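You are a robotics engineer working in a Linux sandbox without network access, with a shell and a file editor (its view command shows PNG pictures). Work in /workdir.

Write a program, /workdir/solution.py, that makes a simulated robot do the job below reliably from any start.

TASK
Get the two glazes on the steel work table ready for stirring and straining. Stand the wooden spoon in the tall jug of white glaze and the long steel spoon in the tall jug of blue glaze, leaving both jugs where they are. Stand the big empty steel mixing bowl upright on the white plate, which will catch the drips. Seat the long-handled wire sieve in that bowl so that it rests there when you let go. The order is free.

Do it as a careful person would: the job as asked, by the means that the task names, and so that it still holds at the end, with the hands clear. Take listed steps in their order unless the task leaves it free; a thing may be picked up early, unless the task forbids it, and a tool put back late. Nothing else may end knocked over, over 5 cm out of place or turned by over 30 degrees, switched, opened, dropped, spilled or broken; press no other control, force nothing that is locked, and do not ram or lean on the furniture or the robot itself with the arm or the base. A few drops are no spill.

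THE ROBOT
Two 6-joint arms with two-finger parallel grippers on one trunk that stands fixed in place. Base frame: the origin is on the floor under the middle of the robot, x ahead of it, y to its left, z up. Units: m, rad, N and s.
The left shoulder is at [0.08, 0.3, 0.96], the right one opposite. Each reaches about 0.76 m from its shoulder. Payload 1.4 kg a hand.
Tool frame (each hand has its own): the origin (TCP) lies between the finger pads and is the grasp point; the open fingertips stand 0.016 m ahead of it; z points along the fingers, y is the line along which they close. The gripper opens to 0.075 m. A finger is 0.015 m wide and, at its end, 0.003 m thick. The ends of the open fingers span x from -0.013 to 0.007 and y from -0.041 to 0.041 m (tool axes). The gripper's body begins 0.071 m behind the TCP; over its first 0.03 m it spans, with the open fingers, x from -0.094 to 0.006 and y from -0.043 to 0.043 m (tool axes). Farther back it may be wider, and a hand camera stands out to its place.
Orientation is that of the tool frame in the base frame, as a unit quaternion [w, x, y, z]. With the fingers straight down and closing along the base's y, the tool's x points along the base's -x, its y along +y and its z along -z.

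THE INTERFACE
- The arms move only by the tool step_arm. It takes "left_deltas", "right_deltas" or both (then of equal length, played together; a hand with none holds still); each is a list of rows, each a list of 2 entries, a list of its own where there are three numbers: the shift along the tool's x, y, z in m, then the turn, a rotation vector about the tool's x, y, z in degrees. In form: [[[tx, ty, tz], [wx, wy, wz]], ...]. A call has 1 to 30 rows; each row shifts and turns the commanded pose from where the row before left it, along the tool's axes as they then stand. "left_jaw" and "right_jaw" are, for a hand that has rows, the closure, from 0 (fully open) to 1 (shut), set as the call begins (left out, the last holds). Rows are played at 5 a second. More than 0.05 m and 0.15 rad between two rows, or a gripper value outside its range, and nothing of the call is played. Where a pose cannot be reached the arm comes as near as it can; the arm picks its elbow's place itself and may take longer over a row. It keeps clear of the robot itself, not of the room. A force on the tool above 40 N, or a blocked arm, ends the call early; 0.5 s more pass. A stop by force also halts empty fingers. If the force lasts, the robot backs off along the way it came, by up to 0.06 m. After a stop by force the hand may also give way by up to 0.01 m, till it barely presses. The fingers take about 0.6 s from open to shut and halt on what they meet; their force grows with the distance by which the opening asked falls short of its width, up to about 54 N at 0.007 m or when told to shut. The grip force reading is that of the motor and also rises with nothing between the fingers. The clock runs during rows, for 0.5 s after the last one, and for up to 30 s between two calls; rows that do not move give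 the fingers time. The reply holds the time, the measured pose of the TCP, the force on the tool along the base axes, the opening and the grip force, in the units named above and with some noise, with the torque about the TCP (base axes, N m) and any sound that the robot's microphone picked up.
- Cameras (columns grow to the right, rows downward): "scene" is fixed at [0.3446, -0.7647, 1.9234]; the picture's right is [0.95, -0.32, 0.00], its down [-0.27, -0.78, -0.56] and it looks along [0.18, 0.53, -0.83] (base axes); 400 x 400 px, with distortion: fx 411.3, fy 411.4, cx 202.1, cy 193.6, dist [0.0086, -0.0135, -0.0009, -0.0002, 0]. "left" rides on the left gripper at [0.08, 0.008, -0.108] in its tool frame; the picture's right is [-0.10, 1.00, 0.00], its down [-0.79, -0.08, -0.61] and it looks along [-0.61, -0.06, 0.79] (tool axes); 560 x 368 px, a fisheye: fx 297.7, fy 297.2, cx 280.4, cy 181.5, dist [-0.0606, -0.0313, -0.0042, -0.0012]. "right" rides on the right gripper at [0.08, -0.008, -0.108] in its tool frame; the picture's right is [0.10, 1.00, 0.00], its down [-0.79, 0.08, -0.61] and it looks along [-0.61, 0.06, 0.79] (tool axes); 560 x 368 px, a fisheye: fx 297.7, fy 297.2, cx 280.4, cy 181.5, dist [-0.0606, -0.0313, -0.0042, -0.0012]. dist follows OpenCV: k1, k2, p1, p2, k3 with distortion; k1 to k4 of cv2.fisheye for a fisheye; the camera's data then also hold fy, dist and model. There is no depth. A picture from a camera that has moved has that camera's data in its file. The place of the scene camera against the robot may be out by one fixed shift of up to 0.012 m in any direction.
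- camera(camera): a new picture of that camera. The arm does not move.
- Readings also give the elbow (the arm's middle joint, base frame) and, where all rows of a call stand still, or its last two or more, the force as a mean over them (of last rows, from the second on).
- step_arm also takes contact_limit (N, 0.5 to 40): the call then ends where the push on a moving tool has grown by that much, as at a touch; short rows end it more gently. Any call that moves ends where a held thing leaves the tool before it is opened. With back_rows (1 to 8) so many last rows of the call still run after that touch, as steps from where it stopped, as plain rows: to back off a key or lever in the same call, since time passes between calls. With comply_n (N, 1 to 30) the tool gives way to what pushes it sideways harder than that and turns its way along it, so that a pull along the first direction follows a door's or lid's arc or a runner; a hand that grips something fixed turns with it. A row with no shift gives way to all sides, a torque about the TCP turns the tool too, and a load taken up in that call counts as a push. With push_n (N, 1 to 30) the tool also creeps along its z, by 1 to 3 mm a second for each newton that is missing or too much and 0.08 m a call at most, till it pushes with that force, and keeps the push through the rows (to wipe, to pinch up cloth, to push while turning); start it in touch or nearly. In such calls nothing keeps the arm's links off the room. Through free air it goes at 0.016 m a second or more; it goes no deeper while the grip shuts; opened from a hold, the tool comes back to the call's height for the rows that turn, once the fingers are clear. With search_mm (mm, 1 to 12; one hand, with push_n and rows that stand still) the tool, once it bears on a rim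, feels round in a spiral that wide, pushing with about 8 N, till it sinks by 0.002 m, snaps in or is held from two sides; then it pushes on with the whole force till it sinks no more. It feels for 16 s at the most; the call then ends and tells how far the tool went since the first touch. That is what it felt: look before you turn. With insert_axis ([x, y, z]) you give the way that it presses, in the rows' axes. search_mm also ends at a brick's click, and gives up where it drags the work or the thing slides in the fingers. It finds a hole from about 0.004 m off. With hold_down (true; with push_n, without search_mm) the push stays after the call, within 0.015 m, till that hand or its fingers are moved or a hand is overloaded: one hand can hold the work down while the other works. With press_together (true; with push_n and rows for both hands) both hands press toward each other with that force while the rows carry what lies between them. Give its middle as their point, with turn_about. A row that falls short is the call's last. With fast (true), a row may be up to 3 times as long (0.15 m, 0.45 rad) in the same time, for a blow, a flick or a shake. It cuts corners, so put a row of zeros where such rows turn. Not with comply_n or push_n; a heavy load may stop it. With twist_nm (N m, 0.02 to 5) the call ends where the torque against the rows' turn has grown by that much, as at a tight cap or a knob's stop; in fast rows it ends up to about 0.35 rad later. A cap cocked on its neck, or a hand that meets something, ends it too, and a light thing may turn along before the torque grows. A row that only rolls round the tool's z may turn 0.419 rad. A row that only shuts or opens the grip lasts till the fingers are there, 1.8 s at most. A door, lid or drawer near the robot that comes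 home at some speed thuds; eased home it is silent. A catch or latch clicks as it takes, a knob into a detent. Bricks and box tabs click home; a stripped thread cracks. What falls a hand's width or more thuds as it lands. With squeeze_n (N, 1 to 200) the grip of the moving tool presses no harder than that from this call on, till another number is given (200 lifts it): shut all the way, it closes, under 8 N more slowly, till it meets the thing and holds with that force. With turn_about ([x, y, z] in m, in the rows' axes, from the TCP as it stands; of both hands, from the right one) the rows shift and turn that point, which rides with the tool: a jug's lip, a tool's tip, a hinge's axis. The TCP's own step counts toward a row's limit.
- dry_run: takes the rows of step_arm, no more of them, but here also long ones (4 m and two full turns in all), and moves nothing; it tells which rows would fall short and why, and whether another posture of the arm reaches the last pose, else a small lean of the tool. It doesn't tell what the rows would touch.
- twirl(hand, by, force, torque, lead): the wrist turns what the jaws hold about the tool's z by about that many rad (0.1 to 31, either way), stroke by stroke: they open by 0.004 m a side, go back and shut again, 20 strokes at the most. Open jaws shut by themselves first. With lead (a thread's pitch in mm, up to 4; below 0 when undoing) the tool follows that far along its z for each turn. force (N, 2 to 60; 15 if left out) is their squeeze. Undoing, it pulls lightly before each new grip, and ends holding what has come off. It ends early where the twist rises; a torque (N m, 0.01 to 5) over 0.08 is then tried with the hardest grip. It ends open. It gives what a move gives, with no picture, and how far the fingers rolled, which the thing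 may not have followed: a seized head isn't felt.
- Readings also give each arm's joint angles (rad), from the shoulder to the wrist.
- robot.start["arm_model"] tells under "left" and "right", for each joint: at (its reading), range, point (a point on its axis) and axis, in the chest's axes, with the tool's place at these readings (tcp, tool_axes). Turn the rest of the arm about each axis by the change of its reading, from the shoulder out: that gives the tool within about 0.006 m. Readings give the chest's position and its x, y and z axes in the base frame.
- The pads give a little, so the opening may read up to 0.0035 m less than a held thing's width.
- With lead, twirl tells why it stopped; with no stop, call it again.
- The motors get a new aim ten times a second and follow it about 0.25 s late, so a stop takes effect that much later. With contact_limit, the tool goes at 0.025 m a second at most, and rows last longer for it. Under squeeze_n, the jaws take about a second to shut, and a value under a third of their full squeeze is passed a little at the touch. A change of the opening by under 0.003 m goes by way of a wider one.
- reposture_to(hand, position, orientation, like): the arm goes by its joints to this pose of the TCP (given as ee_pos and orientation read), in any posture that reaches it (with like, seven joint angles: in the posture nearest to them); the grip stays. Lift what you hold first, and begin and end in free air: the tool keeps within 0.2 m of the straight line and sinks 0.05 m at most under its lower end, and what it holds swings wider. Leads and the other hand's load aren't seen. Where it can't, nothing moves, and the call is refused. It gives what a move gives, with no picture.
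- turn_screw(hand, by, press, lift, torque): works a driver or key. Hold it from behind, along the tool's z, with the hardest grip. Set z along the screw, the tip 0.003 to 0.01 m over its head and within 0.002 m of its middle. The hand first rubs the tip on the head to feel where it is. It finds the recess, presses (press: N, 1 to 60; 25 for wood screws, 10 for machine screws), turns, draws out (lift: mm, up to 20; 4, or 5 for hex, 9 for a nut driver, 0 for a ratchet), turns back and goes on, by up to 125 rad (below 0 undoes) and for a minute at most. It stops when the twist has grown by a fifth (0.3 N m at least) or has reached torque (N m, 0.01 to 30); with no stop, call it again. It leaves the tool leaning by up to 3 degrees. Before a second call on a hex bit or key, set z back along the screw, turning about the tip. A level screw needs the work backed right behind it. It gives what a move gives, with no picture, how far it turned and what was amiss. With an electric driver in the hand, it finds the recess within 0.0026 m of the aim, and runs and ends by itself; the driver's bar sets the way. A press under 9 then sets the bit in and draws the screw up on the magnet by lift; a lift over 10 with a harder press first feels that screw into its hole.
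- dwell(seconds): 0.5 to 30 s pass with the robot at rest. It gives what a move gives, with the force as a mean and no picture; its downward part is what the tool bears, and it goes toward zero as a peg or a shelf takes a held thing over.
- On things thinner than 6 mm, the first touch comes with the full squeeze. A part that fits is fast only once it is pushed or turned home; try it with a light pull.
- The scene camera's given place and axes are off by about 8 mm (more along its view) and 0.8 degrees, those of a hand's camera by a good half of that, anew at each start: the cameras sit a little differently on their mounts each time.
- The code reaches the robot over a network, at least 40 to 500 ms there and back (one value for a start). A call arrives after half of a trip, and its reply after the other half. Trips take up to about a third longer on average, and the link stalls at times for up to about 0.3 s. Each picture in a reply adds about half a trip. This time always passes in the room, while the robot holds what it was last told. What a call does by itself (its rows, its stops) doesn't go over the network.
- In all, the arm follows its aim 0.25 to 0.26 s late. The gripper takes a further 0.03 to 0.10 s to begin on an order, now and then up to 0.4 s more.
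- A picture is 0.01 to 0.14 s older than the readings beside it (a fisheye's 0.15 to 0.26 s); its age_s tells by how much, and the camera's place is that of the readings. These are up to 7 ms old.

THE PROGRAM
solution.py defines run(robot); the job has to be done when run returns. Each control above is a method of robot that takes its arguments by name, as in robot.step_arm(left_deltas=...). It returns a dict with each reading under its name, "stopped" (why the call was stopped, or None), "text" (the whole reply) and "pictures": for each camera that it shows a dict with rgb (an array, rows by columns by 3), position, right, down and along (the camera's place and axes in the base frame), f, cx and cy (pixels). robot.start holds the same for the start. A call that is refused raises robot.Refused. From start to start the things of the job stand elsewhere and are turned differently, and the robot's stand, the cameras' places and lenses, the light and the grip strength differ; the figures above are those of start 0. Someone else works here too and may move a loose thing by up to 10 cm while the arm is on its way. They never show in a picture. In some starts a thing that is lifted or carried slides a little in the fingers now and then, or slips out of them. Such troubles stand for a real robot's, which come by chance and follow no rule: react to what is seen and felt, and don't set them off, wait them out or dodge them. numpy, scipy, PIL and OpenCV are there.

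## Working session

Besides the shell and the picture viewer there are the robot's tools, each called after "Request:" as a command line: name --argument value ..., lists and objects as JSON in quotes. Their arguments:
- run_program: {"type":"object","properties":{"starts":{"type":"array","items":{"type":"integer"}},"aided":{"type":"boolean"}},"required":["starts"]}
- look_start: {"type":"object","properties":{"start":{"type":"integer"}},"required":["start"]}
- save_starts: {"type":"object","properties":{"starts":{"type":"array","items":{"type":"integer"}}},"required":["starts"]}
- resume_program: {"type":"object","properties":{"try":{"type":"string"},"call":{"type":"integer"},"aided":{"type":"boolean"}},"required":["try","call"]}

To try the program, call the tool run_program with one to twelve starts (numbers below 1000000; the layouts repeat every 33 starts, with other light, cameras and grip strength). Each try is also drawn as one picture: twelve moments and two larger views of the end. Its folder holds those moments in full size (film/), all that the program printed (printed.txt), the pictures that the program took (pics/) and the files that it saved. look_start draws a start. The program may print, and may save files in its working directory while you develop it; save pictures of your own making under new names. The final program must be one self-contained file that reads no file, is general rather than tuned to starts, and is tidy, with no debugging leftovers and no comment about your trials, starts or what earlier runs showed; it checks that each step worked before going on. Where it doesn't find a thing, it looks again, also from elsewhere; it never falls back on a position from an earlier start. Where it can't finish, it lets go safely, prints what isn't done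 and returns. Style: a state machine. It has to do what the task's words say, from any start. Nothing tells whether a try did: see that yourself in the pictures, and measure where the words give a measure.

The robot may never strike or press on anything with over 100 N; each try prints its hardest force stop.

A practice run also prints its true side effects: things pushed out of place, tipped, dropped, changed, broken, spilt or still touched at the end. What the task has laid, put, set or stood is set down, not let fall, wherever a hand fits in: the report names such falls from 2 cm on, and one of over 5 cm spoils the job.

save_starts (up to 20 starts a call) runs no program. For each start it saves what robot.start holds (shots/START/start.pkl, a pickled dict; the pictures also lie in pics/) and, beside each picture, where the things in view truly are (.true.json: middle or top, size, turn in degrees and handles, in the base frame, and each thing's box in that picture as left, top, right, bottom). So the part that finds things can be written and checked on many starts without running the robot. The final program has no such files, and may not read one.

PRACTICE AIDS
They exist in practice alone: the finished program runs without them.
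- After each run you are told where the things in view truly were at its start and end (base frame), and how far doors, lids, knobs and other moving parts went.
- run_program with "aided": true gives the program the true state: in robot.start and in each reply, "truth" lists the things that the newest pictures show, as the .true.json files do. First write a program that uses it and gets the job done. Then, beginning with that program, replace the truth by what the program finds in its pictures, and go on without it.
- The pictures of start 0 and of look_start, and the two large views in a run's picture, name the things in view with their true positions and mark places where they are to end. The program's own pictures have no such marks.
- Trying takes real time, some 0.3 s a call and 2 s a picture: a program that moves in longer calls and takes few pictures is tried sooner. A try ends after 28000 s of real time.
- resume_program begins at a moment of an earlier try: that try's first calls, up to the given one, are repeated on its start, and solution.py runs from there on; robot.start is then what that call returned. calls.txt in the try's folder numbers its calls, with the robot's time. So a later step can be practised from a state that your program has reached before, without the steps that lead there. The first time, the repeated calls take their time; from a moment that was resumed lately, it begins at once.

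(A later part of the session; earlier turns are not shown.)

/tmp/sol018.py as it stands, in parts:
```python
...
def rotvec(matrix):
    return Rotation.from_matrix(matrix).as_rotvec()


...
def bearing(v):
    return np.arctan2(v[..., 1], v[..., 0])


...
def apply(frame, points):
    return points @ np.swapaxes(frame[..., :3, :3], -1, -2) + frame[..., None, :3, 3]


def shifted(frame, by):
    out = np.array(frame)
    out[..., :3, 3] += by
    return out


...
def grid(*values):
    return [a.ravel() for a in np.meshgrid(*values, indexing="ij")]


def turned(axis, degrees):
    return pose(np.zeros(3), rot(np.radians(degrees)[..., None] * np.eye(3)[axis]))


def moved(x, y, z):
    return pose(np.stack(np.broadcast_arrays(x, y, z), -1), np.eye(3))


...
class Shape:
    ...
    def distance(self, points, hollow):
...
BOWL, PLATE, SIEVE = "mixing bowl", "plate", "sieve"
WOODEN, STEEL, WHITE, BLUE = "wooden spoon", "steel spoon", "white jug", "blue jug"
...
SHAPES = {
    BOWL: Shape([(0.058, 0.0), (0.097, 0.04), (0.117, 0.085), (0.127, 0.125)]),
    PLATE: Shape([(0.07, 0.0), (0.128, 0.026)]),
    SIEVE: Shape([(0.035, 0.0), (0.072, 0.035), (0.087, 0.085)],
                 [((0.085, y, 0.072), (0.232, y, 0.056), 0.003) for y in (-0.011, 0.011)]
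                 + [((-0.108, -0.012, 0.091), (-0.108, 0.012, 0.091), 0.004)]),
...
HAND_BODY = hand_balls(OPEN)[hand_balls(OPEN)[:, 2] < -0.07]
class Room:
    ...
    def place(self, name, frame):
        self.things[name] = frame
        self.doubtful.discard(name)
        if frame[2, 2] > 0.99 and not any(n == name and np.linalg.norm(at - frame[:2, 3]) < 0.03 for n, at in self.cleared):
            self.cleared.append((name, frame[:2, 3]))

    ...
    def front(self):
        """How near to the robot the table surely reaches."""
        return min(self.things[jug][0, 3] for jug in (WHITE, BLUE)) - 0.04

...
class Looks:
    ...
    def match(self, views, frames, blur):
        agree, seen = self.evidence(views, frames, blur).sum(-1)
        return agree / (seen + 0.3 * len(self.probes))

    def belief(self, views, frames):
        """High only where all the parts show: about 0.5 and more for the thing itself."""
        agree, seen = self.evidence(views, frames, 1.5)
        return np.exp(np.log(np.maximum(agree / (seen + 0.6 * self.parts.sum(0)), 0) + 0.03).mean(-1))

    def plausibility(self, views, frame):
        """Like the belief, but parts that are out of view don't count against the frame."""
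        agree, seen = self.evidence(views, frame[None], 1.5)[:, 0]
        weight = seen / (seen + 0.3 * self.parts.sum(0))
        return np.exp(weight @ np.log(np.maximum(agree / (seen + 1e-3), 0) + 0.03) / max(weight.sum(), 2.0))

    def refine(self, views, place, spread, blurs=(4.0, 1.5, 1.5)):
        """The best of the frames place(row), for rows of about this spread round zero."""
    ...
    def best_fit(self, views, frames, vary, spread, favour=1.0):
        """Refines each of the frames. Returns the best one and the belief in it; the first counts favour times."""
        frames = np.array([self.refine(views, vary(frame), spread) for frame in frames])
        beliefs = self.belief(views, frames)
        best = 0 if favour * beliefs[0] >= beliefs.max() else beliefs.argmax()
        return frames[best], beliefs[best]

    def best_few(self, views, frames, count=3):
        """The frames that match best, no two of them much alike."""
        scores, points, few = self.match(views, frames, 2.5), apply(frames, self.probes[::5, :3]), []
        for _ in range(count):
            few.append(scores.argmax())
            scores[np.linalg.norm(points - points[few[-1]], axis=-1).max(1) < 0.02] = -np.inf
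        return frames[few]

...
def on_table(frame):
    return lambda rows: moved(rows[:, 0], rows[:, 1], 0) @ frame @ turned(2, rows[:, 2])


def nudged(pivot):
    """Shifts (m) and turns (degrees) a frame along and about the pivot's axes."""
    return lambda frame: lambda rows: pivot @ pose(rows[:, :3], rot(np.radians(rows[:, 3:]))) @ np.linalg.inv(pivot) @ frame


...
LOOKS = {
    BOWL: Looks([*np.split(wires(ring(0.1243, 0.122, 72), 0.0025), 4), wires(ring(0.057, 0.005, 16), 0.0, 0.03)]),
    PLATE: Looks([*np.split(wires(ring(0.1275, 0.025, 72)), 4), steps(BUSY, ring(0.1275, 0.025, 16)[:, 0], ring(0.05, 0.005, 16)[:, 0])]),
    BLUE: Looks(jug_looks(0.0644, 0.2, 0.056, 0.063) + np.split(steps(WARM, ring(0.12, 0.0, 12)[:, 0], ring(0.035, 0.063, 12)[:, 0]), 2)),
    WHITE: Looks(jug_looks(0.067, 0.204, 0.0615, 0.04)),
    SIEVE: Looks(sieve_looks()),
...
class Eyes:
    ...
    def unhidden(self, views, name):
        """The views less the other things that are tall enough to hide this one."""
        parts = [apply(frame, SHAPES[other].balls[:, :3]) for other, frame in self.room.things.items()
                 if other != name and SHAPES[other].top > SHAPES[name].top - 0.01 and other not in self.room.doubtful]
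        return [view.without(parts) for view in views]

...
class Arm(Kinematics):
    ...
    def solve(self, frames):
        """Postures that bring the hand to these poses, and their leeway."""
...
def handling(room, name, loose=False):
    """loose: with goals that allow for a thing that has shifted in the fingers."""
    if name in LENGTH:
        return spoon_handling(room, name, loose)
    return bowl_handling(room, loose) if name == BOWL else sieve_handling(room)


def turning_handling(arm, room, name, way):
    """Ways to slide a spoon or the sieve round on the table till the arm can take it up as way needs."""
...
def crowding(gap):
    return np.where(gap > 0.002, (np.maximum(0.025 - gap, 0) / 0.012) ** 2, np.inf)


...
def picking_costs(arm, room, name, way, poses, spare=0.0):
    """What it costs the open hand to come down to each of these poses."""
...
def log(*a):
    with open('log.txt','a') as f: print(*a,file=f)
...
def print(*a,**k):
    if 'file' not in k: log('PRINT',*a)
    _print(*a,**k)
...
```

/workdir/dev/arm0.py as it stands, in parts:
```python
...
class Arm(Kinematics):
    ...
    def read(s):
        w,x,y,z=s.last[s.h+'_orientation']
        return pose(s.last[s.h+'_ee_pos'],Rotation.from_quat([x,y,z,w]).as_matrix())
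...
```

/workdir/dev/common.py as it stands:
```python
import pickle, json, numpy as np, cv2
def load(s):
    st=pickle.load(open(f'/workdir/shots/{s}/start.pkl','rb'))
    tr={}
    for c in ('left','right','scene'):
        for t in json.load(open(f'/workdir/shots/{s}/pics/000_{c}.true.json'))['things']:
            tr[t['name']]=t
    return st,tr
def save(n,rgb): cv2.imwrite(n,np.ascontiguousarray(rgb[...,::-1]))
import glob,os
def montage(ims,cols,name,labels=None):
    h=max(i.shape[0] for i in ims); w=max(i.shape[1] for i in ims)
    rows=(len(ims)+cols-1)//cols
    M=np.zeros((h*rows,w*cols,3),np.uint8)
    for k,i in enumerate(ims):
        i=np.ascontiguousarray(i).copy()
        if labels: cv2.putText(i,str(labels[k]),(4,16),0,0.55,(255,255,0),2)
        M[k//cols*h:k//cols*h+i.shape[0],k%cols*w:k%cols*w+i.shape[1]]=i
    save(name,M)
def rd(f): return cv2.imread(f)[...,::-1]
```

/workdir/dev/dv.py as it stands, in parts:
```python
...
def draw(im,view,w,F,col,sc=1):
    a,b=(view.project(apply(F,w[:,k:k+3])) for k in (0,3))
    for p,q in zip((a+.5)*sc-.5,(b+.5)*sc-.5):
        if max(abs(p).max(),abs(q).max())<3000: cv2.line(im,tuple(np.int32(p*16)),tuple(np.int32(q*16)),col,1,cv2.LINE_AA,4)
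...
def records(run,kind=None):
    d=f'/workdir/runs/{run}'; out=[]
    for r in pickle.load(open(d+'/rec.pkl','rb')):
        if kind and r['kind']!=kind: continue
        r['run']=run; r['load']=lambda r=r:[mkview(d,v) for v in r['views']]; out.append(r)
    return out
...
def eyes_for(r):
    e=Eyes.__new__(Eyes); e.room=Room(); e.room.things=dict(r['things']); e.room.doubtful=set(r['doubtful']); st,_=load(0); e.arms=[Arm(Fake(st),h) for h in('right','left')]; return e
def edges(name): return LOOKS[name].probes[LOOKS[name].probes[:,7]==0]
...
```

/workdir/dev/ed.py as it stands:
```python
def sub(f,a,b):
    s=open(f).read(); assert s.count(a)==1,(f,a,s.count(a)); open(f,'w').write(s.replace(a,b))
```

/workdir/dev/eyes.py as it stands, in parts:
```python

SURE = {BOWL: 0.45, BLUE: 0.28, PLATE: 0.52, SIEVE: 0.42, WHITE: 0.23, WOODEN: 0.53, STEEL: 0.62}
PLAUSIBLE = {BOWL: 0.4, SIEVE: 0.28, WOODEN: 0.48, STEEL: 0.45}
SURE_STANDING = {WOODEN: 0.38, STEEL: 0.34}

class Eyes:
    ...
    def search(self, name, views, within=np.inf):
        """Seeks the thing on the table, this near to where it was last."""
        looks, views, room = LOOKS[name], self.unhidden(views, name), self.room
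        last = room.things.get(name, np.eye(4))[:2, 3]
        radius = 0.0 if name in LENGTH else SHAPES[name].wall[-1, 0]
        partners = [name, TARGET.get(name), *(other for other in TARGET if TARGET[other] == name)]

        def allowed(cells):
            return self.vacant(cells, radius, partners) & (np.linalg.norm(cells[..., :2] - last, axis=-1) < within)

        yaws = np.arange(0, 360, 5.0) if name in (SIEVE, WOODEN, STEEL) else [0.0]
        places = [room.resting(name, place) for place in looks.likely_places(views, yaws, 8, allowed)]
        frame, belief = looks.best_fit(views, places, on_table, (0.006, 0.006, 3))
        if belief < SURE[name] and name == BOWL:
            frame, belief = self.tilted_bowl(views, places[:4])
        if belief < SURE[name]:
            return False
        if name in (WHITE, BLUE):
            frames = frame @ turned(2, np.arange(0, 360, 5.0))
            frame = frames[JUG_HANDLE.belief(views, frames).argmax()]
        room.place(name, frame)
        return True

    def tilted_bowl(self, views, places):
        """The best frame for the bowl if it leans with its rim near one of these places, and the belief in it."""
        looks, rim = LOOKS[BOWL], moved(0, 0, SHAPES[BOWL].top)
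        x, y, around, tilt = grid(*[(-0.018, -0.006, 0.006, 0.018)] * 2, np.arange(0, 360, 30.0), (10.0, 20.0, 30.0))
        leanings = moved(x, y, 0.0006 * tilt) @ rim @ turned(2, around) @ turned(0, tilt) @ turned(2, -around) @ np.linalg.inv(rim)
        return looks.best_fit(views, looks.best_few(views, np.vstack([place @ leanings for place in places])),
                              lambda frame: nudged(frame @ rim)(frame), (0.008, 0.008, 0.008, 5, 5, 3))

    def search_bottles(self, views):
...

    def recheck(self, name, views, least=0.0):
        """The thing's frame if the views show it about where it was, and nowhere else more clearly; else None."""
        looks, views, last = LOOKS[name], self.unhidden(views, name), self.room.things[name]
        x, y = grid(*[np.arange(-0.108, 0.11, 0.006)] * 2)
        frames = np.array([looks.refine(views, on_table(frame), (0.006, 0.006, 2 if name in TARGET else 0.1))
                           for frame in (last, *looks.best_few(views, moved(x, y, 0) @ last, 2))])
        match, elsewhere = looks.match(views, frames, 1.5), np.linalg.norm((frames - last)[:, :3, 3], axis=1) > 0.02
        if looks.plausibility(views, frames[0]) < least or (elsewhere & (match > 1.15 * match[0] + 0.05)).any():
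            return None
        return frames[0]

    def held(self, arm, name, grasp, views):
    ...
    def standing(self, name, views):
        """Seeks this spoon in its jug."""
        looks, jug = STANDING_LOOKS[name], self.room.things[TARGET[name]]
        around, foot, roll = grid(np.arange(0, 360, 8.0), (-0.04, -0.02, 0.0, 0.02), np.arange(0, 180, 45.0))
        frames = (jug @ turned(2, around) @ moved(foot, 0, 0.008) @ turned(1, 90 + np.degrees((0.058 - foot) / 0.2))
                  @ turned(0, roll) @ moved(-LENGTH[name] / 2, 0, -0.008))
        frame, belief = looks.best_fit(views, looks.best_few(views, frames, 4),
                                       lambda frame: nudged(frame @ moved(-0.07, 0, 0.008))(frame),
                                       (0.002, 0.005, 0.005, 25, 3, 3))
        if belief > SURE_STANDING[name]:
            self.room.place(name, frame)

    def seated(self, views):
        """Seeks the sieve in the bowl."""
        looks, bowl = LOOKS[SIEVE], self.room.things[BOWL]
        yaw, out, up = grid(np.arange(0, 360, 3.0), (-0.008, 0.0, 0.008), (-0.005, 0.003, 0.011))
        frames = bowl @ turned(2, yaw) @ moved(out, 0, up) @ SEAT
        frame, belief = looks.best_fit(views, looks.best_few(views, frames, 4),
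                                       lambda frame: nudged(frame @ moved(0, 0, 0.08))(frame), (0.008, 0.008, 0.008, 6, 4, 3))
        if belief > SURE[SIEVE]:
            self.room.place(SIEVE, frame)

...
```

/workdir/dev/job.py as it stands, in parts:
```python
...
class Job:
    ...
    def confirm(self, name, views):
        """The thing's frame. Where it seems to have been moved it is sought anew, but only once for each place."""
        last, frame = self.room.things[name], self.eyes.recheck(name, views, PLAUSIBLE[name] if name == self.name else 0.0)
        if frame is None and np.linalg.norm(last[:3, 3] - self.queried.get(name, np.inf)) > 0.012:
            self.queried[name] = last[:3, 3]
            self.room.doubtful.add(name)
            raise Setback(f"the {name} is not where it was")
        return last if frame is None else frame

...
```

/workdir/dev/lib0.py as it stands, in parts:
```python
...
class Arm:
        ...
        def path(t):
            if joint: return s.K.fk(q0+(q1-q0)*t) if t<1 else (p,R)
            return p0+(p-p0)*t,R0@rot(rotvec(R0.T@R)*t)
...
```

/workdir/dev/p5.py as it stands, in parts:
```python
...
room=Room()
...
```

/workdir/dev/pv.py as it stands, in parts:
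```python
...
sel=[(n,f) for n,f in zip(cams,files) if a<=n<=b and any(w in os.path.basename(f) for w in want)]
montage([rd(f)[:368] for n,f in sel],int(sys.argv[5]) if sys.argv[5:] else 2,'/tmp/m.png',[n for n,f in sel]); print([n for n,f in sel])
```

```bash
cd /workdir/dev; export OMP_NUM_THREADS=1; cat > p9.py <<'E'
exec(open('p5.py').read().split("for h,arm in A.items():")[0])
arm=A['left']; way=handling(room,name); t=turning_handling(arm,room,name,way)
print(np.degrees(bearing(t.goals[:,:3,0])).round(),t.goal_costs)
pc=picking_costs(arm,room,name,t,room.things[name]@t.grasps)
own=SHAPES[name].distance(apply(t.grasps,HAND_BODY[:,:3]).reshape(-1,3),True)
oc=crowding((own.reshape(-1,len(HAND_BODY))-HAND_BODY[:,3]).min(1)+0.005)
for i in np.flatnonzero(np.isfinite(pc)):
    q,l=arm.solve(room.things[name]@t.grasps[i]); q2,l2=arm.solve(t.goals@t.grasps[i])
    print(t.grasps[i][0,3],np.degrees(q).round(),'%.1f %.1f'%(pc[i],oc[i]),l2[:4],np.degrees(q2[0]).round())
E
python p9.py 018_start88 sieve 40 | tail -24
```

```text
wooden spoon [ 0.44 -0.18  1.05] 7.0
steel spoon [0.53 0.01 1.03] -132.0
[]
[-19.  -4.  11.  26.  41.  56.  71.  86.] [inf inf inf inf inf inf inf inf]
0.14 [ 38.  31.  60.  58.   5. -53.] 0.0 0.0 [-1.06 -1.06 -1.05 -1.03] [ 19.  66.   0. 105. -30.  29.]
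0.14 [ 37.  35.  52.  65.   8. -53.] 0.0 0.0 [-1.05 -1.05 -1.04 -1.03] [ 18.  65.   0. 102. -26.  28.]
0.14 [ 36.  39.  43.  73.  12. -53.] 0.0 0.0 [-1.04 -1.04 -1.04 -1.03] [ 16.  64.   0. 100. -22.  28.]
0.14 [ 35.  45.  32.  82.  15. -52.] 0.2 0.0 [-1.03 -1.04 -1.04 -1.03] [ 15.  64.   0.  98. -17.  28.]
0.14 [ 41.  39.  46.  70.  -4. -51.] 0.0 0.0 [-1.1  -1.1  -1.09 -1.07] [ 17.  67.   0. 112. -24.  31.]
0.14 [ 40.  44.  36.  79.  -0. -51.] 0.1 0.0 [-1.09 -1.09 -1.08 -1.07] [ 16.  66.   0. 110. -20.  30.]
0.14 [ 38.  51.  21.  90.   3. -51.] 0.9 0.0 [-1.08 -1.08 -1.08 -1.07] [ 15.  65.   0. 107. -16.  29.]
0.14 [ 43.  50.  25.  87. -12. -48.] 0.6 0.0 [-1.13 -1.13 -1.13 -1.11] [ 15.  68.   0. 119. -19.  32.]
0.16 [ 40.  34.  55.  59.   4. -52.] 0.0 0.0 [-1.08 -1.07 -1.06 -1.05] [ 18.  67.   0. 103. -30.  27.]
0.16 [ 39.  38.  46.  67.   8. -51.] 0.0 0.0 [-1.07 -1.07 -1.06 -1.05] [ 16.  66.   0. 101. -26.  27.]
0.16 [ 38.  43.  36.  75.  11. -51.] 0.0 0.0 [-1.06 -1.06 -1.06 -1.05] [ 15.  65.   0.  98. -21.  27.]
0.16 [ 36.  51.  23.  86.  15. -51.] 0.8 0.0 [-1.05 -1.05 -1.05 -1.05] [ 14.  65.   0.  96. -17.  27.]
0.16 [ 43.  43.  39.  73.  -5. -50.] 0.0 0.0 [-1.11 -1.11 -1.1  -1.09] [ 16.  68.   0. 111. -24.  30.]
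0.16 [ 41.  49.  26.  83.  -1. -49.] 0.5 0.0 [-1.1  -1.1  -1.1  -1.09] [ 15.  67.   0. 108. -20.  29.]
0.18 [ 42.  38.  49.  61.   3. -50.] 0.0 0.0 [-1.09 -1.09 -1.08 -1.06] [ 16.  67.   0. 102. -30.  26.]
0.18 [ 40.  43.  40.  69.   7. -50.] 0.0 0.0 [-1.08 -1.08 -1.08 -1.07] [ 15.  67.   0.  99. -25.  26.]
0.18 [ 39.  49.  28.  78.  10. -49.] 0.4 0.0 [-1.07 -1.08 -1.07 -1.07] [ 14.  66.   0.  97. -21.  25.]
0.18 [ 44.  49.  29.  77.  -5. -48.] 0.3 0.0 [-1.13 -1.13 -1.12 -1.11] [ 15.  68.   0. 110. -24.  29.]
0.2 [ 43.  42.  42.  63.   2. -49.] 0.0 0.0 [-1.1  -1.1  -1.1  -1.08] [ 15.  68.   0. 100. -29.  25.]
0.2 [ 42.  48.  31.  72.   6. -48.] 0.2 0.0 [-1.09 -1.1  -1.09 -1.08] [ 14.  67.   0.  98. -25.  24.]
```

```bash
cd /workdir/dev; cat > ../solution.py <<'E'
import numpy as np
from scipy.spatial.transform import Rotation as R
Z=[[0,0,0],[0,0,0]]
def run(robot):
    r=robot.start
    M=R.from_quat(np.roll(r['left_orientation'],-1)).as_matrix()
    def sv(r):
        t=r.get('truth') or []
        if isinstance(t,dict): t=t.get('things',t)
        return np.round(r['left_ee_pos'],3),[(a['handles'][0],a['tilt']) for a in t if a['name']=='sieve'],[a['centre'] for a in t if 'mixing' in a['name']],r['left_ft_force']
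    def mv(d,n=2,w=(0,0,0),**k): return robot.step_arm(left_deltas=[[(np.array(d)/n).tolist(),(np.array(w)/n).tolist()]]*n+[Z],**k)
    print('start',*sv(r))
    print('down',*sv(mv(M.T@[0.008,0,-0.062],8,left_jaw=0.0)))
    for k in range(4): print('down more',*sv(mv(M.T@[0,0,-0.006],2)))
    for k in range(5): print('back',*sv(mv([0,0,-0.008],2)))
    print('up',*sv(mv(M.T@[0,0,0.05],4)))
    robot.camera(camera='left')
E
```

```text
(no output)
```

Request:
resume_program --try "018_start137" --call 406 --aided true

```text
start 137: the program ran to its end; ended at 802 s after 12 calls; force stops 0; side effects: sieve is still touched; picture: runs/023_start137/film.png
truly, at the start (base frame, m): wooden spoon middle [0.51, -0.43, 0.908], turned 90.0 degrees; white glaze jug middle [0.532, -0.201, 1.002], turned -75.0 degrees; serving spoon middle [0.57, -0.45, 0.911], turned 90.0 degrees; blue glaze jug middle [0.542, -0.068, 1.0], turned 16.0 degrees; steel mixing bowl middle [0.7, -0.45, 0.962], turned 90.0 degrees; plate top [0.565, 0.16, 0.905], turned 90.0 degrees; sieve middle [0.572, 0.506, 0.946], turned 178.0 degrees; white plate middle [0.565, 0.16, 0.913], turned 90.0 degrees; teal gel colour middle [0.528, -0.647, 0.956], turned 85.0 degrees; lid middle [0.528, -0.647, 1.008], turned 85.0 degrees; egg yellow gel colour middle [0.54, -0.699, 0.956], turned 100.0 degrees; white gel colour middle [0.528, -0.751, 0.956], turned 115.0 degrees; lid middle [0.54, -0.699, 1.008], turned 100.0 degrees; lid middle [0.528, -0.751, 1.008], turned 115.0 degrees; red rubber spatula middle [0.584, -0.867, 1.02], turned 101.0 degrees
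truly, at the end (base frame, m): wooden spoon middle [0.487, -0.225, 1.052], turned 3.0 degrees; white glaze jug middle [0.532, -0.201, 1.002], turned -75.0 degrees; serving spoon middle [0.585, -0.049, 1.03], turned -156.0 degrees; blue glaze jug middle [0.542, -0.068, 1.0], turned 16.0 degrees; steel mixing bowl middle [0.568, 0.162, 0.967], turned 116.0 degrees; plate top [0.565, 0.16, 0.905], turned 90.0 degrees; sieve middle [0.496, 0.24, 1.069], turned 136.0 degrees; white plate middle [0.565, 0.16, 0.913], turned 90.0 degrees; lid middle [0.528, -0.647, 1.008], turned 85.0 degrees; lid middle [0.54, -0.699, 1.008], turned 100.0 degrees
start [0.421 0.285 1.11 ] [([0.431, 0.294, 1.115], 20)] [[0.568, 0.162, 0.967]] [5.4, 0.3, 4.0]
down [0.429 0.286 1.048] [([0.444, 0.299, 1.054], 20)] [[0.568, 0.162, 0.967]] [4.1, -0.4, 2.0]
down more [0.43  0.285 1.042] [([0.446, 0.299, 1.048], 20)] [[0.568, 0.162, 0.967]] [4.0, 1.0, 0.9]
down more [0.434 0.285 1.04 ] [([0.448, 0.299, 1.046], 20)] [[0.568, 0.162, 0.967]] [3.5, 0.7, 1.7]
down more [0.436 0.285 1.038] [([0.451, 0.299, 1.044], 20)] [[0.567, 0.162, 0.968]] [3.6, 0.1, 1.7]
down more [0.436 0.285 1.031] [([0.451, 0.299, 1.038], 20)] [[0.565, 0.165, 0.97]] [4.1, 1.0, 2.2]
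back [0.432 0.286 1.033] [([0.448, 0.299, 1.039], 20)] [[0.565, 0.164, 0.97]] [0.9, -0.6, -1.4]
back [0.428 0.288 1.037] [([0.443, 0.3, 1.043], 20)] [[0.566, 0.163, 0.969]] [0.7, -0.5, -1.7]
back [0.423 0.291 1.043] [([0.438, 0.303, 1.049], 20)] [[0.568, 0.162, 0.967]] [3.5, -1.4, -0.2]
back [0.418 0.292 1.047] [([0.433, 0.304, 1.053], 20)] [[0.568, 0.162, 0.967]] [-0.2, -0.5, -5.5]
back [0.414 0.293 1.054] [([0.43, 0.305, 1.06], 20)] [[0.568, 0.162, 0.967]] [1.3, -0.8, -3.8]
up [0.409 0.294 1.109] [([0.423, 0.306, 1.116], 19)] [[0.568, 0.162, 0.967]] [-3.6, -0.5, -4.6]
```

```bash
cd /workdir/dev; cat > ../solution.py <<'E'
import numpy as np
from scipy.spatial.transform import Rotation as R
Z=[[0,0,0],[0,0,0]]
def run(robot):
    r=robot.start
    M=R.from_quat(np.roll(r['left_orientation'],-1)).as_matrix()
    def sv(r):
        t=r.get('truth') or []
        if isinstance(t,dict): t=t.get('things',t)
        return np.round(r['left_ee_pos'],3),r['left_opening'],[(a['handles'][0],a['tilt']) for a in t if a['name']=='sieve'],[a['centre'] for a in t if 'mixing' in a['name']]
    def mv(d,n=2,w=(0,0,0),**k): return robot.step_arm(left_deltas=[[(np.array(d)/n).tolist(),(np.array(w)/n).tolist()]]*n+[Z],**k)
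    def probe(s):
        r=mv(M.T@[0,0,0.03],3); print(s,*sv(r)); mv(M.T@[0,0,-0.03],3)
    mv(M.T@[0.008,0,-0.068],8)
    mv([0,0,0],4,left_jaw=1.0,squeeze_n=200); mv([0,0,0],3,left_jaw=0.0); probe('regrip')
    mv([0,0,0],4,w=(0,15,0)); mv([0,0,0],8,w=(0,-30,0)); mv([0,0,0],4,w=(0,15,0)); probe('pitch')
    mv([0,0,0],4,w=(0,0,20)); mv([0,0,0],8,w=(0,0,-40)); mv([0,0,0],4,w=(0,0,20)); probe('roll')
    for k in range(3):
        robot.step_arm(left_deltas=[Z]*2,left_jaw=0.65); robot.step_arm(left_deltas=[Z]*2,left_jaw=0.0)
    probe('jaws')
    robot.step_arm(left_deltas=[[[0,0,-0.03],[0,0,0]],Z,[[0,0,0.03],[0,0,0]],Z]*2,fast=True); probe('shake')
    robot.camera(camera='left')
E
```

```text
(no output)
```

Request:
resume_program --try "018_start137" --call 406 --aided true

```text
start 137: the program ran to its end; ended at 830 s after 27 calls; force stops 0; side effects: sieve is still touched; picture: runs/024_start137/film.png
truly, at the start (base frame, m): wooden spoon middle [0.51, -0.43, 0.908], turned 90.0 degrees; white glaze jug middle [0.532, -0.201, 1.002], turned -75.0 degrees; serving spoon middle [0.57, -0.45, 0.911], turned 90.0 degrees; blue glaze jug middle [0.542, -0.068, 1.0], turned 16.0 degrees; steel mixing bowl middle [0.7, -0.45, 0.962], turned 90.0 degrees; plate top [0.565, 0.16, 0.905], turned 90.0 degrees; sieve middle [0.572, 0.506, 0.946], turned 178.0 degrees; white plate middle [0.565, 0.16, 0.913], turned 90.0 degrees; teal gel colour middle [0.528, -0.647, 0.956], turned 85.0 degrees; lid middle [0.528, -0.647, 1.008], turned 85.0 degrees; egg yellow gel colour middle [0.54, -0.699, 0.956], turned 100.0 degrees; white gel colour middle [0.528, -0.751, 0.956], turned 115.0 degrees; lid middle [0.54, -0.699, 1.008], turned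 100.0 degrees; lid middle [0.528, -0.751, 1.008], turned 115.0 degrees; red rubber spatula middle [0.584, -0.867, 1.02], turned 101.0 degrees
truly, at the end (base frame, m): wooden spoon middle [0.487, -0.225, 1.052], turned 3.0 degrees; white glaze jug middle [0.532, -0.201, 1.002], turned -75.0 degrees; serving spoon middle [0.585, -0.049, 1.03], turned -156.0 degrees; blue glaze jug middle [0.542, -0.068, 1.0], turned 16.0 degrees; steel mixing bowl middle [0.575, 0.177, 0.967], turned 124.0 degrees; sieve middle [0.517, 0.235, 0.998], turned 137.0 degrees; white plate middle [0.565, 0.16, 0.913], turned 90.0 degrees; lid middle [0.528, -0.647, 1.008], turned 85.0 degrees; lid middle [0.54, -0.699, 1.008], turned 100.0 degrees
regrip [0.428 0.286 1.074] 0.0747 [([0.443, 0.299, 1.081], 20)] [[0.569, 0.163, 0.967]]
pitch [0.427 0.286 1.074] 0.0747 [([0.442, 0.3, 1.08], 20)] [[0.569, 0.163, 0.967]]
roll [0.428 0.285 1.074] 0.0747 [([0.442, 0.3, 1.08], 20)] [[0.573, 0.173, 0.967]]
jaws [0.427 0.286 1.074] 0.075 [([0.442, 0.299, 1.081], 21)] [[0.575, 0.177, 0.967]]
shake [0.429 0.286 1.075] 0.075 [([0.443, 0.3, 1.081], 21)] [[0.575, 0.177, 0.967]]
```

```bash
cd /workdir/dev; cat > ../solution.py <<'E'
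import numpy as np
from scipy.spatial.transform import Rotation as R
Z=[[0,0,0],[0,0,0]]
def run(robot):
    r=robot.start
    def sv(r):
        t=r.get('truth') or []
        if isinstance(t,dict): t=t.get('things',t)
        return [(np.array(a['handles'][0]),a['tilt']) for a in t if a['name']=='sieve'][0]
    def mv(d,n=2,**k): return robot.step_arm(left_deltas=[[(np.array(d)/n).tolist(),[0,0,0]]]*n+[Z],**k)
    at=np.zeros(3)
    for sq in (30,40,200):
        o=[]
        for dx,dz in [(x,z) for x in (0,0.003,-0.003) for z in (0,-0.002,-0.004,0.002,0.004,0.006)]:
            if o: mv(np.array([dx,0,dz])-at); at=np.array([dx,0,dz])
            r=robot.step_arm(left_deltas=[Z]*5,left_jaw=1.0,squeeze_n=sq); a=sv(r); w=r['left_opening']; f=r['left_grasp_force']
            r=robot.step_arm(left_deltas=[Z]*3,left_jaw=0.45); b=sv(r)
            o.append('%.1f/%.0f/%.0f/%d'%(w*1000,f,1000*np.linalg.norm(a[0]-b[0]),b[1]))
            if b[1]>10: break
        print(sq,*o)
        mv(-at); at=np.zeros(3)
E
```

```text
(no output)
```

Request:
resume_program --try "018_start137" --call 388 --aided true

```text
start 137: the program ran to its end; ended at 777 s after 9 calls; force stops 0; side effects: none; picture: runs/025_start137/film.png
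truly, at the start (base frame, m): wooden spoon middle [0.51, -0.43, 0.908], turned 90.0 degrees; white glaze jug middle [0.532, -0.201, 1.002], turned -75.0 degrees; serving spoon middle [0.57, -0.45, 0.911], turned 90.0 degrees; blue glaze jug middle [0.542, -0.068, 1.0], turned 16.0 degrees; steel mixing bowl middle [0.7, -0.45, 0.962], turned 90.0 degrees; plate top [0.565, 0.16, 0.905], turned 90.0 degrees; sieve middle [0.572, 0.506, 0.946], turned 178.0 degrees; white plate middle [0.565, 0.16, 0.913], turned 90.0 degrees; teal gel colour middle [0.528, -0.647, 0.956], turned 85.0 degrees; lid middle [0.528, -0.647, 1.008], turned 85.0 degrees; egg yellow gel colour middle [0.54, -0.699, 0.956], turned 100.0 degrees; white gel colour middle [0.528, -0.751, 0.956], turned 115.0 degrees; lid middle [0.54, -0.699, 1.008], turned 100.0 degrees; lid middle [0.528, -0.751, 1.008], turned 115.0 degrees; red rubber spatula middle [0.584, -0.867, 1.02], turned 101.0 degrees
truly, at the end (base frame, m): wooden spoon middle [0.487, -0.225, 1.052], turned 3.0 degrees; white glaze jug middle [0.532, -0.201, 1.002], turned -75.0 degrees; serving spoon middle [0.585, -0.049, 1.03], turned -156.0 degrees; blue glaze jug middle [0.542, -0.068, 1.0], turned 16.0 degrees; steel mixing bowl middle [0.565, 0.158, 0.967], turned 118.0 degrees; plate top [0.565, 0.16, 0.905], turned 90.0 degrees; sieve middle [0.545, 0.489, 0.93], turned 176.0 degrees; gold cake board middle [0.615, 0.79, 0.901], turned 90.0 degrees; white plate middle [0.565, 0.16, 0.913], turned 90.0 degrees; lid middle [0.528, -0.647, 1.008], turned 85.0 degrees; blue and white glazed cake middle [0.874, 0.437, 0.982], turned 90.0 degrees; small white bowl middle [0.8, 0.745, 0.921], turned 90.0 degrees; medium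 cake ring middle [0.882, 0.445, 0.929], turned 90.0 degrees; lid middle [0.54, -0.699, 1.008], turned 100.0 degrees; white-pooled sheet pan middle [0.901, 0.436, 0.919], turned 78.0 degrees
30 25.1/25/74/30
40 0.0/30/0/30
200 0.0/46/0/30
```

```bash
cd /workdir/dev; cp /tmp/sol018.py ../solution.py; export OMP_NUM_THREADS=1; python - <<'E'
import re,glob,collections,numpy as np
R=collections.defaultdict(list)
for f in glob.glob('/workdir/runs/01[678]_*/log.txt'):
    for l in open(f):
        m=re.match(r'  search (.*?) (True|False) ([0-9.]+) .*?ERR \[([^]]*)\]',l)
        if m:
            e=np.linalg.norm(np.array(m[4].split(),float)); R[m[1],e<35].append(float(m[3]))
for n in sorted({k[0] for k in R}):
    p,q=np.sort(R[n,True]),np.sort(R[n,False])[::-1]; print(n,len(p),'pos',p[:12],'neg',len(q),q[:8])
E
cat > b_tg.py <<'E'
from dv import *
import sys
RUNS=sorted(os.path.basename(d) for d in glob.glob('/workdir/runs/'+sys.argv[1]) if os.path.exists(d+'/rec.pkl'))
for run in RUNS:
    recs=records(run)
    for k,r in enumerate(recs):
        if r['kind']!='recheck' or recs[k-1]['kind']!='held' or recs[k-1]['n']!=r['n']: continue
        name=r['args'][0]; e=eyes_for(r); looks=LOOKS[name]; views=e.unhidden(r['load'](),name); last=e.room.things[name]
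        x, y = grid(*[np.arange(-0.108, 0.11, 0.006)] * 2)
        frames = np.array([looks.refine(views, on_table(frame), (0.006, 0.006, 0.1)) for frame in (last, *looks.best_few(views, moved(x, y, 0) @ last, 2))])
        m=looks.match(views, frames, 1.5); d=np.linalg.norm((frames - last)[:, :3, 3], axis=1); el=d>0.02
        if el.any():
            j=np.where(el,m,-1).argmax()
            print(run,r['n'],name,'m0 %.2f else %.2f d %.0f bel %.2f %.2f'%(m[0],m[j],d[j]*1000,*looks.belief(views,frames[[0,j]])),'ALARM' if m[j]>1.15*m[0]+.05 else '',flush=True)
E
(timeout 560 python b_tg.py '018_start1*' > /tmp/a.txt &) ; timeout 560 python b_tg.py '018_start[6-9]*' > /tmp/b.txt; sleep 45; cat /tmp/a.txt /tmp/b.txt | awk '{for(i=1;i<=NF;i++){if($i=="m0")a=$(i+1); if($i=="else")b=$(i+1)}; if(b>0.8*a) print}'; cat /tmp/a.txt /tmp/b.txt | wc -l
```

```text
blue jug 29 pos [0.38 0.38 0.41 0.41 0.42 0.43 0.43 0.43 0.44 0.44 0.46 0.47] neg 0 []
mixing bowl 147 pos [0.51 0.52 0.52 0.54 0.54 0.56 0.56 0.56 0.56 0.57 0.57 0.6 ] neg 8 [0.29 0.24 0.24 0.24 0.16 0.13 0.06 0.06]
plate 29 pos [0.68 0.69 0.7  0.7  0.76 0.77 0.77 0.78 0.8  0.8  0.81 0.81] neg 0 []
sieve 62 pos [0.35 0.35 0.35 0.39 0.4  0.42 0.44 0.44 0.46 0.46 0.46 0.47] neg 24 [0.29 0.29 0.29 0.29 0.28 0.28 0.28 0.28]
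steel spoon 73 pos [0.5  0.51 0.52 0.53 0.56 0.67 0.71 0.75 0.77 0.78 0.78 0.78] neg 18 [0.59 0.59 0.53 0.52 0.51 0.51 0.5  0.5 ]
white jug 31 pos [0.23 0.27 0.28 0.3  0.3  0.31 0.32 0.35 0.36 0.37 0.37 0.4 ] neg 1 [0.28]
wooden spoon 42 pos [0.65 0.65 0.66 0.67 0.67 0.67 0.68 0.69 0.69 0.69 0.69 0.7 ] neg 5 [0.2  0.19 0.18 0.18 0.17]
018_start126 132 white jug m0 0.17 else 0.22 d 139 bel 0.14 0.16 
018_start126 136 white jug m0 0.17 else 0.21 d 142 bel 0.14 0.14 
018_start126 205 blue jug m0 0.25 else 0.21 d 115 bel 0.18 0.15 
018_start126 248 mixing bowl m0 0.43 else 0.44 d 29 bel 0.38 0.36 
018_start126 252 mixing bowl m0 0.39 else 0.37 d 27 bel 0.35 0.31 
018_start133 100 white jug m0 0.21 else 0.27 d 161 bel 0.14 0.17 
018_start137 63 plate m0 0.33 else 0.61 d 51 bel 0.16 0.17 ALARM
018_start137 113 plate m0 0.35 else 0.57 d 51 bel 0.16 0.16 ALARM
018_start137 154 white jug m0 0.07 else 0.25 d 128 bel 0.06 0.19 ALARM
018_start137 204 white jug m0 0.09 else 0.24 d 128 bel 0.08 0.19 ALARM
018_start137 208 white jug m0 0.08 else 0.24 d 127 bel 0.08 0.19 ALARM
018_start137 304 blue jug m0 0.14 else 0.31 d 123 bel 0.05 0.19 ALARM
018_start137 356 blue jug m0 0.15 else 0.31 d 123 bel 0.05 0.19 ALARM
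018_start137 397 mixing bowl m0 0.44 else 0.41 d 24 bel 0.39 0.37 
018_start141 104 white jug m0 0.12 else 0.16 d 136 bel 0.09 0.14 
018_start141 108 white jug m0 0.13 else 0.16 d 135 bel 0.09 0.13 
018_start141 176 blue jug m0 0.24 else 0.24 d 107 bel 0.18 0.19 
018_start145 64 plate m0 0.29 else 0.33 d 20 bel 0.11 0.13 
018_start145 67 plate m0 0.18 else 0.18 d 47 bel 0.08 0.09 
018_start145 108 white jug m0 0.17 else 0.21 d 110 bel 0.13 0.18 
018_start145 174 blue jug m0 0.20 else 0.25 d 124 bel 0.09 0.14 
018_start161 61 plate m0 0.60 else 0.62 d 23 bel 0.30 0.33 
018_start161 145 blue jug m0 0.32 else 0.34 d 102 bel 0.17 0.10 
018_start66 100 white jug m0 0.11 else 0.21 d 155 bel 0.10 0.13 ALARM
018_start66 151 white jug m0 0.12 else 0.17 d 146 bel 0.10 0.12 
018_start66 219 blue jug m0 0.19 else 0.20 d 115 bel 0.19 0.16 
018_start79 99 white jug m0 0.18 else 0.23 d 143 bel 0.14 0.20 
018_start79 137 blue jug m0 0.25 else 0.23 d 58 bel 0.12 0.22 
018_start79 141 blue jug m0 0.25 else 0.23 d 58 bel 0.12 0.22 
018_start88 134 white jug m0 0.27 else 0.26 d 126 bel 0.21 0.21 
018_start97 105 white jug m0 0.09 else 0.20 d 150 bel 0.08 0.15 ALARM
018_start97 155 white jug m0 0.11 else 0.20 d 151 bel 0.08 0.15 ALARM
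018_start97 223 blue jug m0 0.23 else 0.28 d 106 bel 0.16 0.20 
37
```

```bash
cd /workdir/dev; grep -H "search white" ../runs/01[3-8]_*/log.txt | awk '$6<0.33' | sed -E 's/.*runs.//; s/ +/ /g' | cut -c1-150; grep -H "search steel" ../runs/01[678]_*/log.txt | awk '$6<0.62' | sed -E 's/.*runs.//; s/ +/ /g; s/ h \[[^]]*\]//' | cut -c1-150 | awk -F: '!s[$1]++'
```

```text
013_start5/log.txt: search white jug True 0.28 at [ 0.532 -0.224 0.9 ] yaw -75 tilt 0 ERR [-5. -5. -0.] true yaw -75 tilt 0 age 0 3.6s
014_start38/log.txt: search white jug True 0.27 at [ 0.534 -0.221 0.9 ] yaw -73 tilt 0 ERR [-3. -2. -0.] true yaw -75 tilt 0 age 0 2.7s
014_start60/log.txt: search white jug True 0.27 at [ 0.433 -0.273 0.9 ] yaw -73 tilt 0 ERR [-4. -4. -0.] true yaw -75 tilt 0 age 0 2.4s
016_start41/log.txt: search white jug True 0.30 at [ 0.491 -0.217 0.9 ] yaw -81 tilt 0 ERR [ 6. 2. -0.] true yaw -75 tilt 0 age 0 3.1s
016_start93/log.txt: search white jug True 0.27 at [ 0.434 -0.274 0.9 ] yaw -72 tilt 0 ERR [-4. -5. -0.] true yaw -75 tilt 0 age 0 3.0s
016_start95/log.txt: search white jug True 0.28 at [ 0.424 -0.27 0.9 ] yaw 103 tilt 0 ERR [ -4. -37. -0.] true yaw -75 tilt 0 age 0 3.1s
017_start71/log.txt: search white jug True 0.30 at [ 0.533 -0.224 0.9 ] yaw -71 tilt 0 ERR [-5. -5. -0.] true yaw -75 tilt 0 age 0 4.6s
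017_start88/log.txt: search white jug True 0.23 at [ 0.49 -0.174 0.9 ] yaw -76 tilt 0 ERR [ 3. -5. -0.] true yaw -75 tilt 0 age 0 4.3s
017_start92/log.txt: search white jug True 0.28 at [ 0.488 -0.219 0.9 ] yaw -74 tilt 0 ERR [ 1. -1. -0.] true yaw -75 tilt 0 age 0 4.2s
017_start97/log.txt: search white jug True 0.31 at [ 0.482 -0.222 0.9 ] yaw -73 tilt 0 ERR [-6. -3. -0.] true yaw -75 tilt 0 age 0 4.3s
018_start88/log.txt: search white jug True 0.32 at [ 0.489 -0.174 0.9 ] yaw -72 tilt 0 ERR [ 1. -5. -0.] true yaw -75 tilt 0 age 0 3.7s
016_start95/log.txt: search steel spoon False 0.51 at [ 0.356 -0.135 0.9 ] yaw -86 tilt 0 ERR [ -59. -18. -126.] true yaw 9 tilt 106 age 0 2.0s
017_start66/log.txt: search steel spoon False 0.45 at [ 0.414 -0.114 0.9 ] yaw 96 tilt 0 ERR [ -61. -28. -124.] true yaw 38 tilt 108 age 0 2.9s
017_start67/log.txt: search steel spoon False 0.53 at [ 0.455 -0.063 0.9 ] yaw 98 tilt 0 ERR [ -67. -29. -124.] true yaw 28 tilt 107 age 0 3.0s
017_start82/log.txt: search steel spoon False 0.49 at [ 0.404 -0.544 0.9 ] yaw -95 tilt 0 ERR [ -4. -475. 900.] true yaw 144 tilt 14 age 0 3.3s
017_start88/log.txt: search steel spoon False 0.41 at [ 0.426 -0.139 0.9 ] yaw 85 tilt 0 ERR [ -70. -93. -124.] true yaw 72 tilt 77 age 0 2.8s
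017_start97/log.txt: search steel spoon False 0.45 at [ 0.417 -0.37 0.9 ] yaw 85 tilt 0 ERR [ -89. -233. -108.] true yaw 0 tilt 122 age 0 2.8s
018_start133/log.txt: search steel spoon False 0.42 at [ 0.461 -0.144 0.9 ] yaw -86 tilt 0 ERR [ -68. -116. -120.] true yaw 17 tilt 113 age 0 3.2s
018_start156/log.txt: search steel spoon False 0.56 at [ 0.543 -0.376 0.9 ] yaw 55 tilt 0 ERR [-10. 1. -1.] true yaw 57 tilt 17 age 0 2.6s
018_start79/log.txt: search steel spoon False 0.49 at [ 0.404 -0.069 0.9 ] yaw 96 tilt 0 ERR [-129. -33. -120.] true yaw 170 tilt 75 age 0 3.2s
```

```bash
cd /workdir/dev; cat > /tmp/e.py <<'E'
import sys; sys.path.insert(0,'/workdir/dev')
from ed import sub
# ---- eyes
sub('eyes.py','SIEVE: 0.42, WHITE: 0.23,','SIEVE: 0.34, WHITE: 0.17,')
sub('eyes.py','SURE_STANDING = {WOODEN: 0.38, STEEL: 0.34}','SURE_ASLANT = {WOODEN: 0.36, STEEL: 0.34, SIEVE: 0.42, BOWL: 0.45}')
sub('eyes.py','belief > SURE_STANDING[name]','belief > SURE_ASLANT[name]')
sub('eyes.py','if belief > SURE[SIEVE]:','if belief > SURE_ASLANT[SIEVE]:')
sub('eyes.py','''        looks, views, room = LOOKS[name], self.unhidden(views, name), self.room
        last = room.things.get(name, np.eye(4))[:2, 3]
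''','''        looks, views, room = LOOKS[name], self.unhidden(views, name), self.room
        last = room.things.get(name, np.eye(4))
''')
sub('eyes.py','cells[..., :2] - last, axis','cells[..., :2] - last[:2, 3], axis')
sub('eyes.py','''        if belief < SURE[name] and name == BOWL:
            frame, belief = self.tilted_bowl(views, places[:4])
        if belief < SURE[name]:
            return False
''','''        expected = np.linalg.norm(apply(frame - last, looks.probes[:, :3]), axis=1).max() < 0.06
        found = belief > SURE[name] * (0.75 if expected else 1.0)
        if name in (BOWL, SIEVE) and name in room.things and belief < 0.55:
            aslant, more = self.aslant(name, views, places[:5])
            if more > max(SURE_ASLANT[name], 1.15 * belief):
                frame, found = aslant, True
        if not found:
            return False
''')
sub('eyes.py','''    def tilted_bowl(self, views, places):
        """The best frame for the bowl if it leans with its rim near one of these places, and the belief in it."""
        looks, rim = LOOKS[BOWL], moved(0, 0, SHAPES[BOWL].top)
        x, y, around, tilt = grid(*[(-0.018, -0.006, 0.006, 0.018)] * 2, np.arange(0, 360, 30.0), (10.0, 20.0, 30.0))
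        leanings = moved(x, y, 0.0006 * tilt) @ rim @ turned(2, around) @ turned(0, tilt) @ turned(2, -around) @ np.linalg.inv(rim)
        return looks.best_fit(views, looks.best_few(views, np.vstack([place @ leanings for place in places])),
                              lambda frame: nudged(frame @ rim)(frame), (0.008, 0.008, 0.008, 5, 5, 3))
''','''    def aslant(self, name, views, places):
        """The best frame with the rim near one of these places, for a leaning bowl or a sieve tipped onto its handle."""
        looks, rim = LOOKS[name], moved(0, 0, SHAPES[name].wall[-1, 1] - 0.004)
        x, y, yaw, tilt = grid(*[(-0.012, 0.0, 0.012)] * 2, np.arange(0, 360, 20.0 if name == BOWL else 5.0), (12.0, 21.0, 30.0))
        leanings = moved(x, y, 0.0005 * tilt) @ rim @ turned(2, yaw) @ turned(1, tilt) @ np.linalg.inv(rim)
        frames = np.vstack([shifted(leanings, place[:3, 3]) for place in places])
        frames = frames[frames[:, 0, 3] < self.room.front() + (0.35 if name == BOWL else 0.25)]
        if not len(frames):
            return None, 0.0
        return looks.best_fit(views, looks.best_few(views, frames, 4),
                              lambda frame: nudged(frame @ rim)(frame), (0.008, 0.008, 0.008, 5, 5, 3))
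''')
sub('eyes.py','''    def recheck(self, name, views, least=0.0):
        """The thing's frame if the views show it about where it was, and nowhere else more clearly; else None."""''',
'''    def recheck(self, name, views, near=False):
        """The thing's frame, or None if the views show that it has been moved. near: they are sure to show it."""''')
sub('eyes.py','''        if looks.plausibility(views, frames[0]) < least or (elsewhere & (match > 1.15 * match[0] + 0.05)).any():
            return None
        return frames[0]
''','''        rivals = elsewhere & (match > 1.15 * match[0] + 0.05) & (near | (looks.belief(views, frames) > 0.27))
        return None if rivals.any() or (near and looks.plausibility(views, frames[0]) < PLAUSIBLE[name]) else frames[0]

    def sighted(self, name, view, grasp):
        """The thing's frame as this one view has it, which takes out what is amiss in the pose of that hand."""
        looks, last = LOOKS[name], self.room.things[name]
        vary = nudged(last @ moved(*grasp[:3, 3]))(last)
        along, across, up, yaw = grid((-0.012, 0.0, 0.012), np.arange(-0.027, 0.028, 0.003), (-0.008, 0.0, 0.008), np.arange(-8, 9, 2.0))
        frames = vary(np.column_stack([along, across, up, 0 * yaw, 0 * yaw, yaw]))
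        return looks.best_fit([view], looks.best_few([view], frames), lambda frame: nudged(frame @ moved(*grasp[:3, 3]))(frame),
                              (0.006, 0.003, 0.004, 2, 2, 1.5))[0]
''')
sub('job.py','self.eyes.recheck(name, views, PLAUSIBLE[name] if name == self.name else 0.0)','self.eyes.recheck(name, views, name == self.name)')
E
python /tmp/e.py; export OMP_NUM_THREADS=1; cat > t7.py <<'E'
from dv import *
import sys
ims=[];lab=[]
for run in sys.argv[1:]:
    recs=records(run)
    R=[(k,r) for k,r in enumerate(recs) if r['kind']=='recheck' and r['args'][0]==SIEVE]
    for k,r in R[1::2]:
        e=eyes_for(r); vs=r['load'](); F0=e.recheck(SIEVE,vs,True)
        if F0 is None: continue
        e.room.things[SIEVE]=F0; g=moved(0.165,0,0.062); t0=time.time(); F=e.sighted(SIEVE,vs[0],g)
        d=np.linalg.inv(F0@g)@F@g
        print(run,r['n'],(d[:3,3]*1000).round(),np.degrees(rotvec(d[:3,:3])).round(1),LOOKS[SIEVE].belief([vs[0]],np.array([F0,F])),'%.1f'%(time.time()-t0),flush=True)
        im=vs[0].rgb.copy(); draw(im,vs[0],edges(SIEVE),F0,(255,0,0)); draw(im,vs[0],edges(SIEVE),F,(0,255,0)); ims.append(im[:260,120:440]); lab.append(run[9:])
montage(ims[:15],5,'/tmp/m.png',lab)
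E
python t7.py 018_start{66,137,141,145,133,126,97,82,79,156,161}
```

```text
018_start66 250 [ 14. -18.   8.] [ 0.6 -0.2 -2. ] [0.06 0.08] 0.2
018_start66 279 [-12. -19.   8.] [-0.1 -0.8 -3.1] [0.16 0.36] 0.2
018_start137 384 [ -2. -22.   8.] [-0.3  1.3 -2.2] [0.09 0.36] 0.2
018_start141 205 [-18.   0.  -5.] [ 0.1 -0.8  0.6] [0.24 0.42] 0.2
018_start145 202 [-15.   1.   1.] [-0.1  1.  -1.8] [0.09 0.25] 0.2
018_start133 209 [-9. -0. -0.] [0.2 1.2 0.2] [0.33 0.39] 0.2
018_start126 236 [-14.  -1.  12.] [-1.4  1.7  1.8] [0.07 0.43] 0.2
018_start97 251 [15. -3.  3.] [-0.1 -0.4  1.8] [0.06 0.07] 0.2
018_start97 278 [-2. -1. -0.] [ 0.2 -0.2  2.3] [0.34 0.38] 0.2
018_start82 293 [-7.  2. -8.] [-0.2 -0.5 -1.4] [0.25 0.27] 0.2
018_start82 324 [10. -2.  7.] [ 0.4  0.7 -1.3] [0.28 0.41] 0.2
018_start79 185 [-11.   0.   0.] [-0.6  0.1 -0.4] [0.15 0.23] 0.2
018_start79 212 [-14.  -2.  14.] [ 0.7  2.3 -0.2] [0.1  0.38] 0.2
018_start156 239 [-13.   1.   2.] [-1.1  1.   2.3] [0.2  0.37] 0.2
018_start161 172 [ 4. -0. -2.] [0.3 0.5 0.3] [0.07 0.08] 0.2
018_start161 201 [-14.   0.  -1.] [0.4 0.5 0.1] [0.34 0.39] 0.2
```

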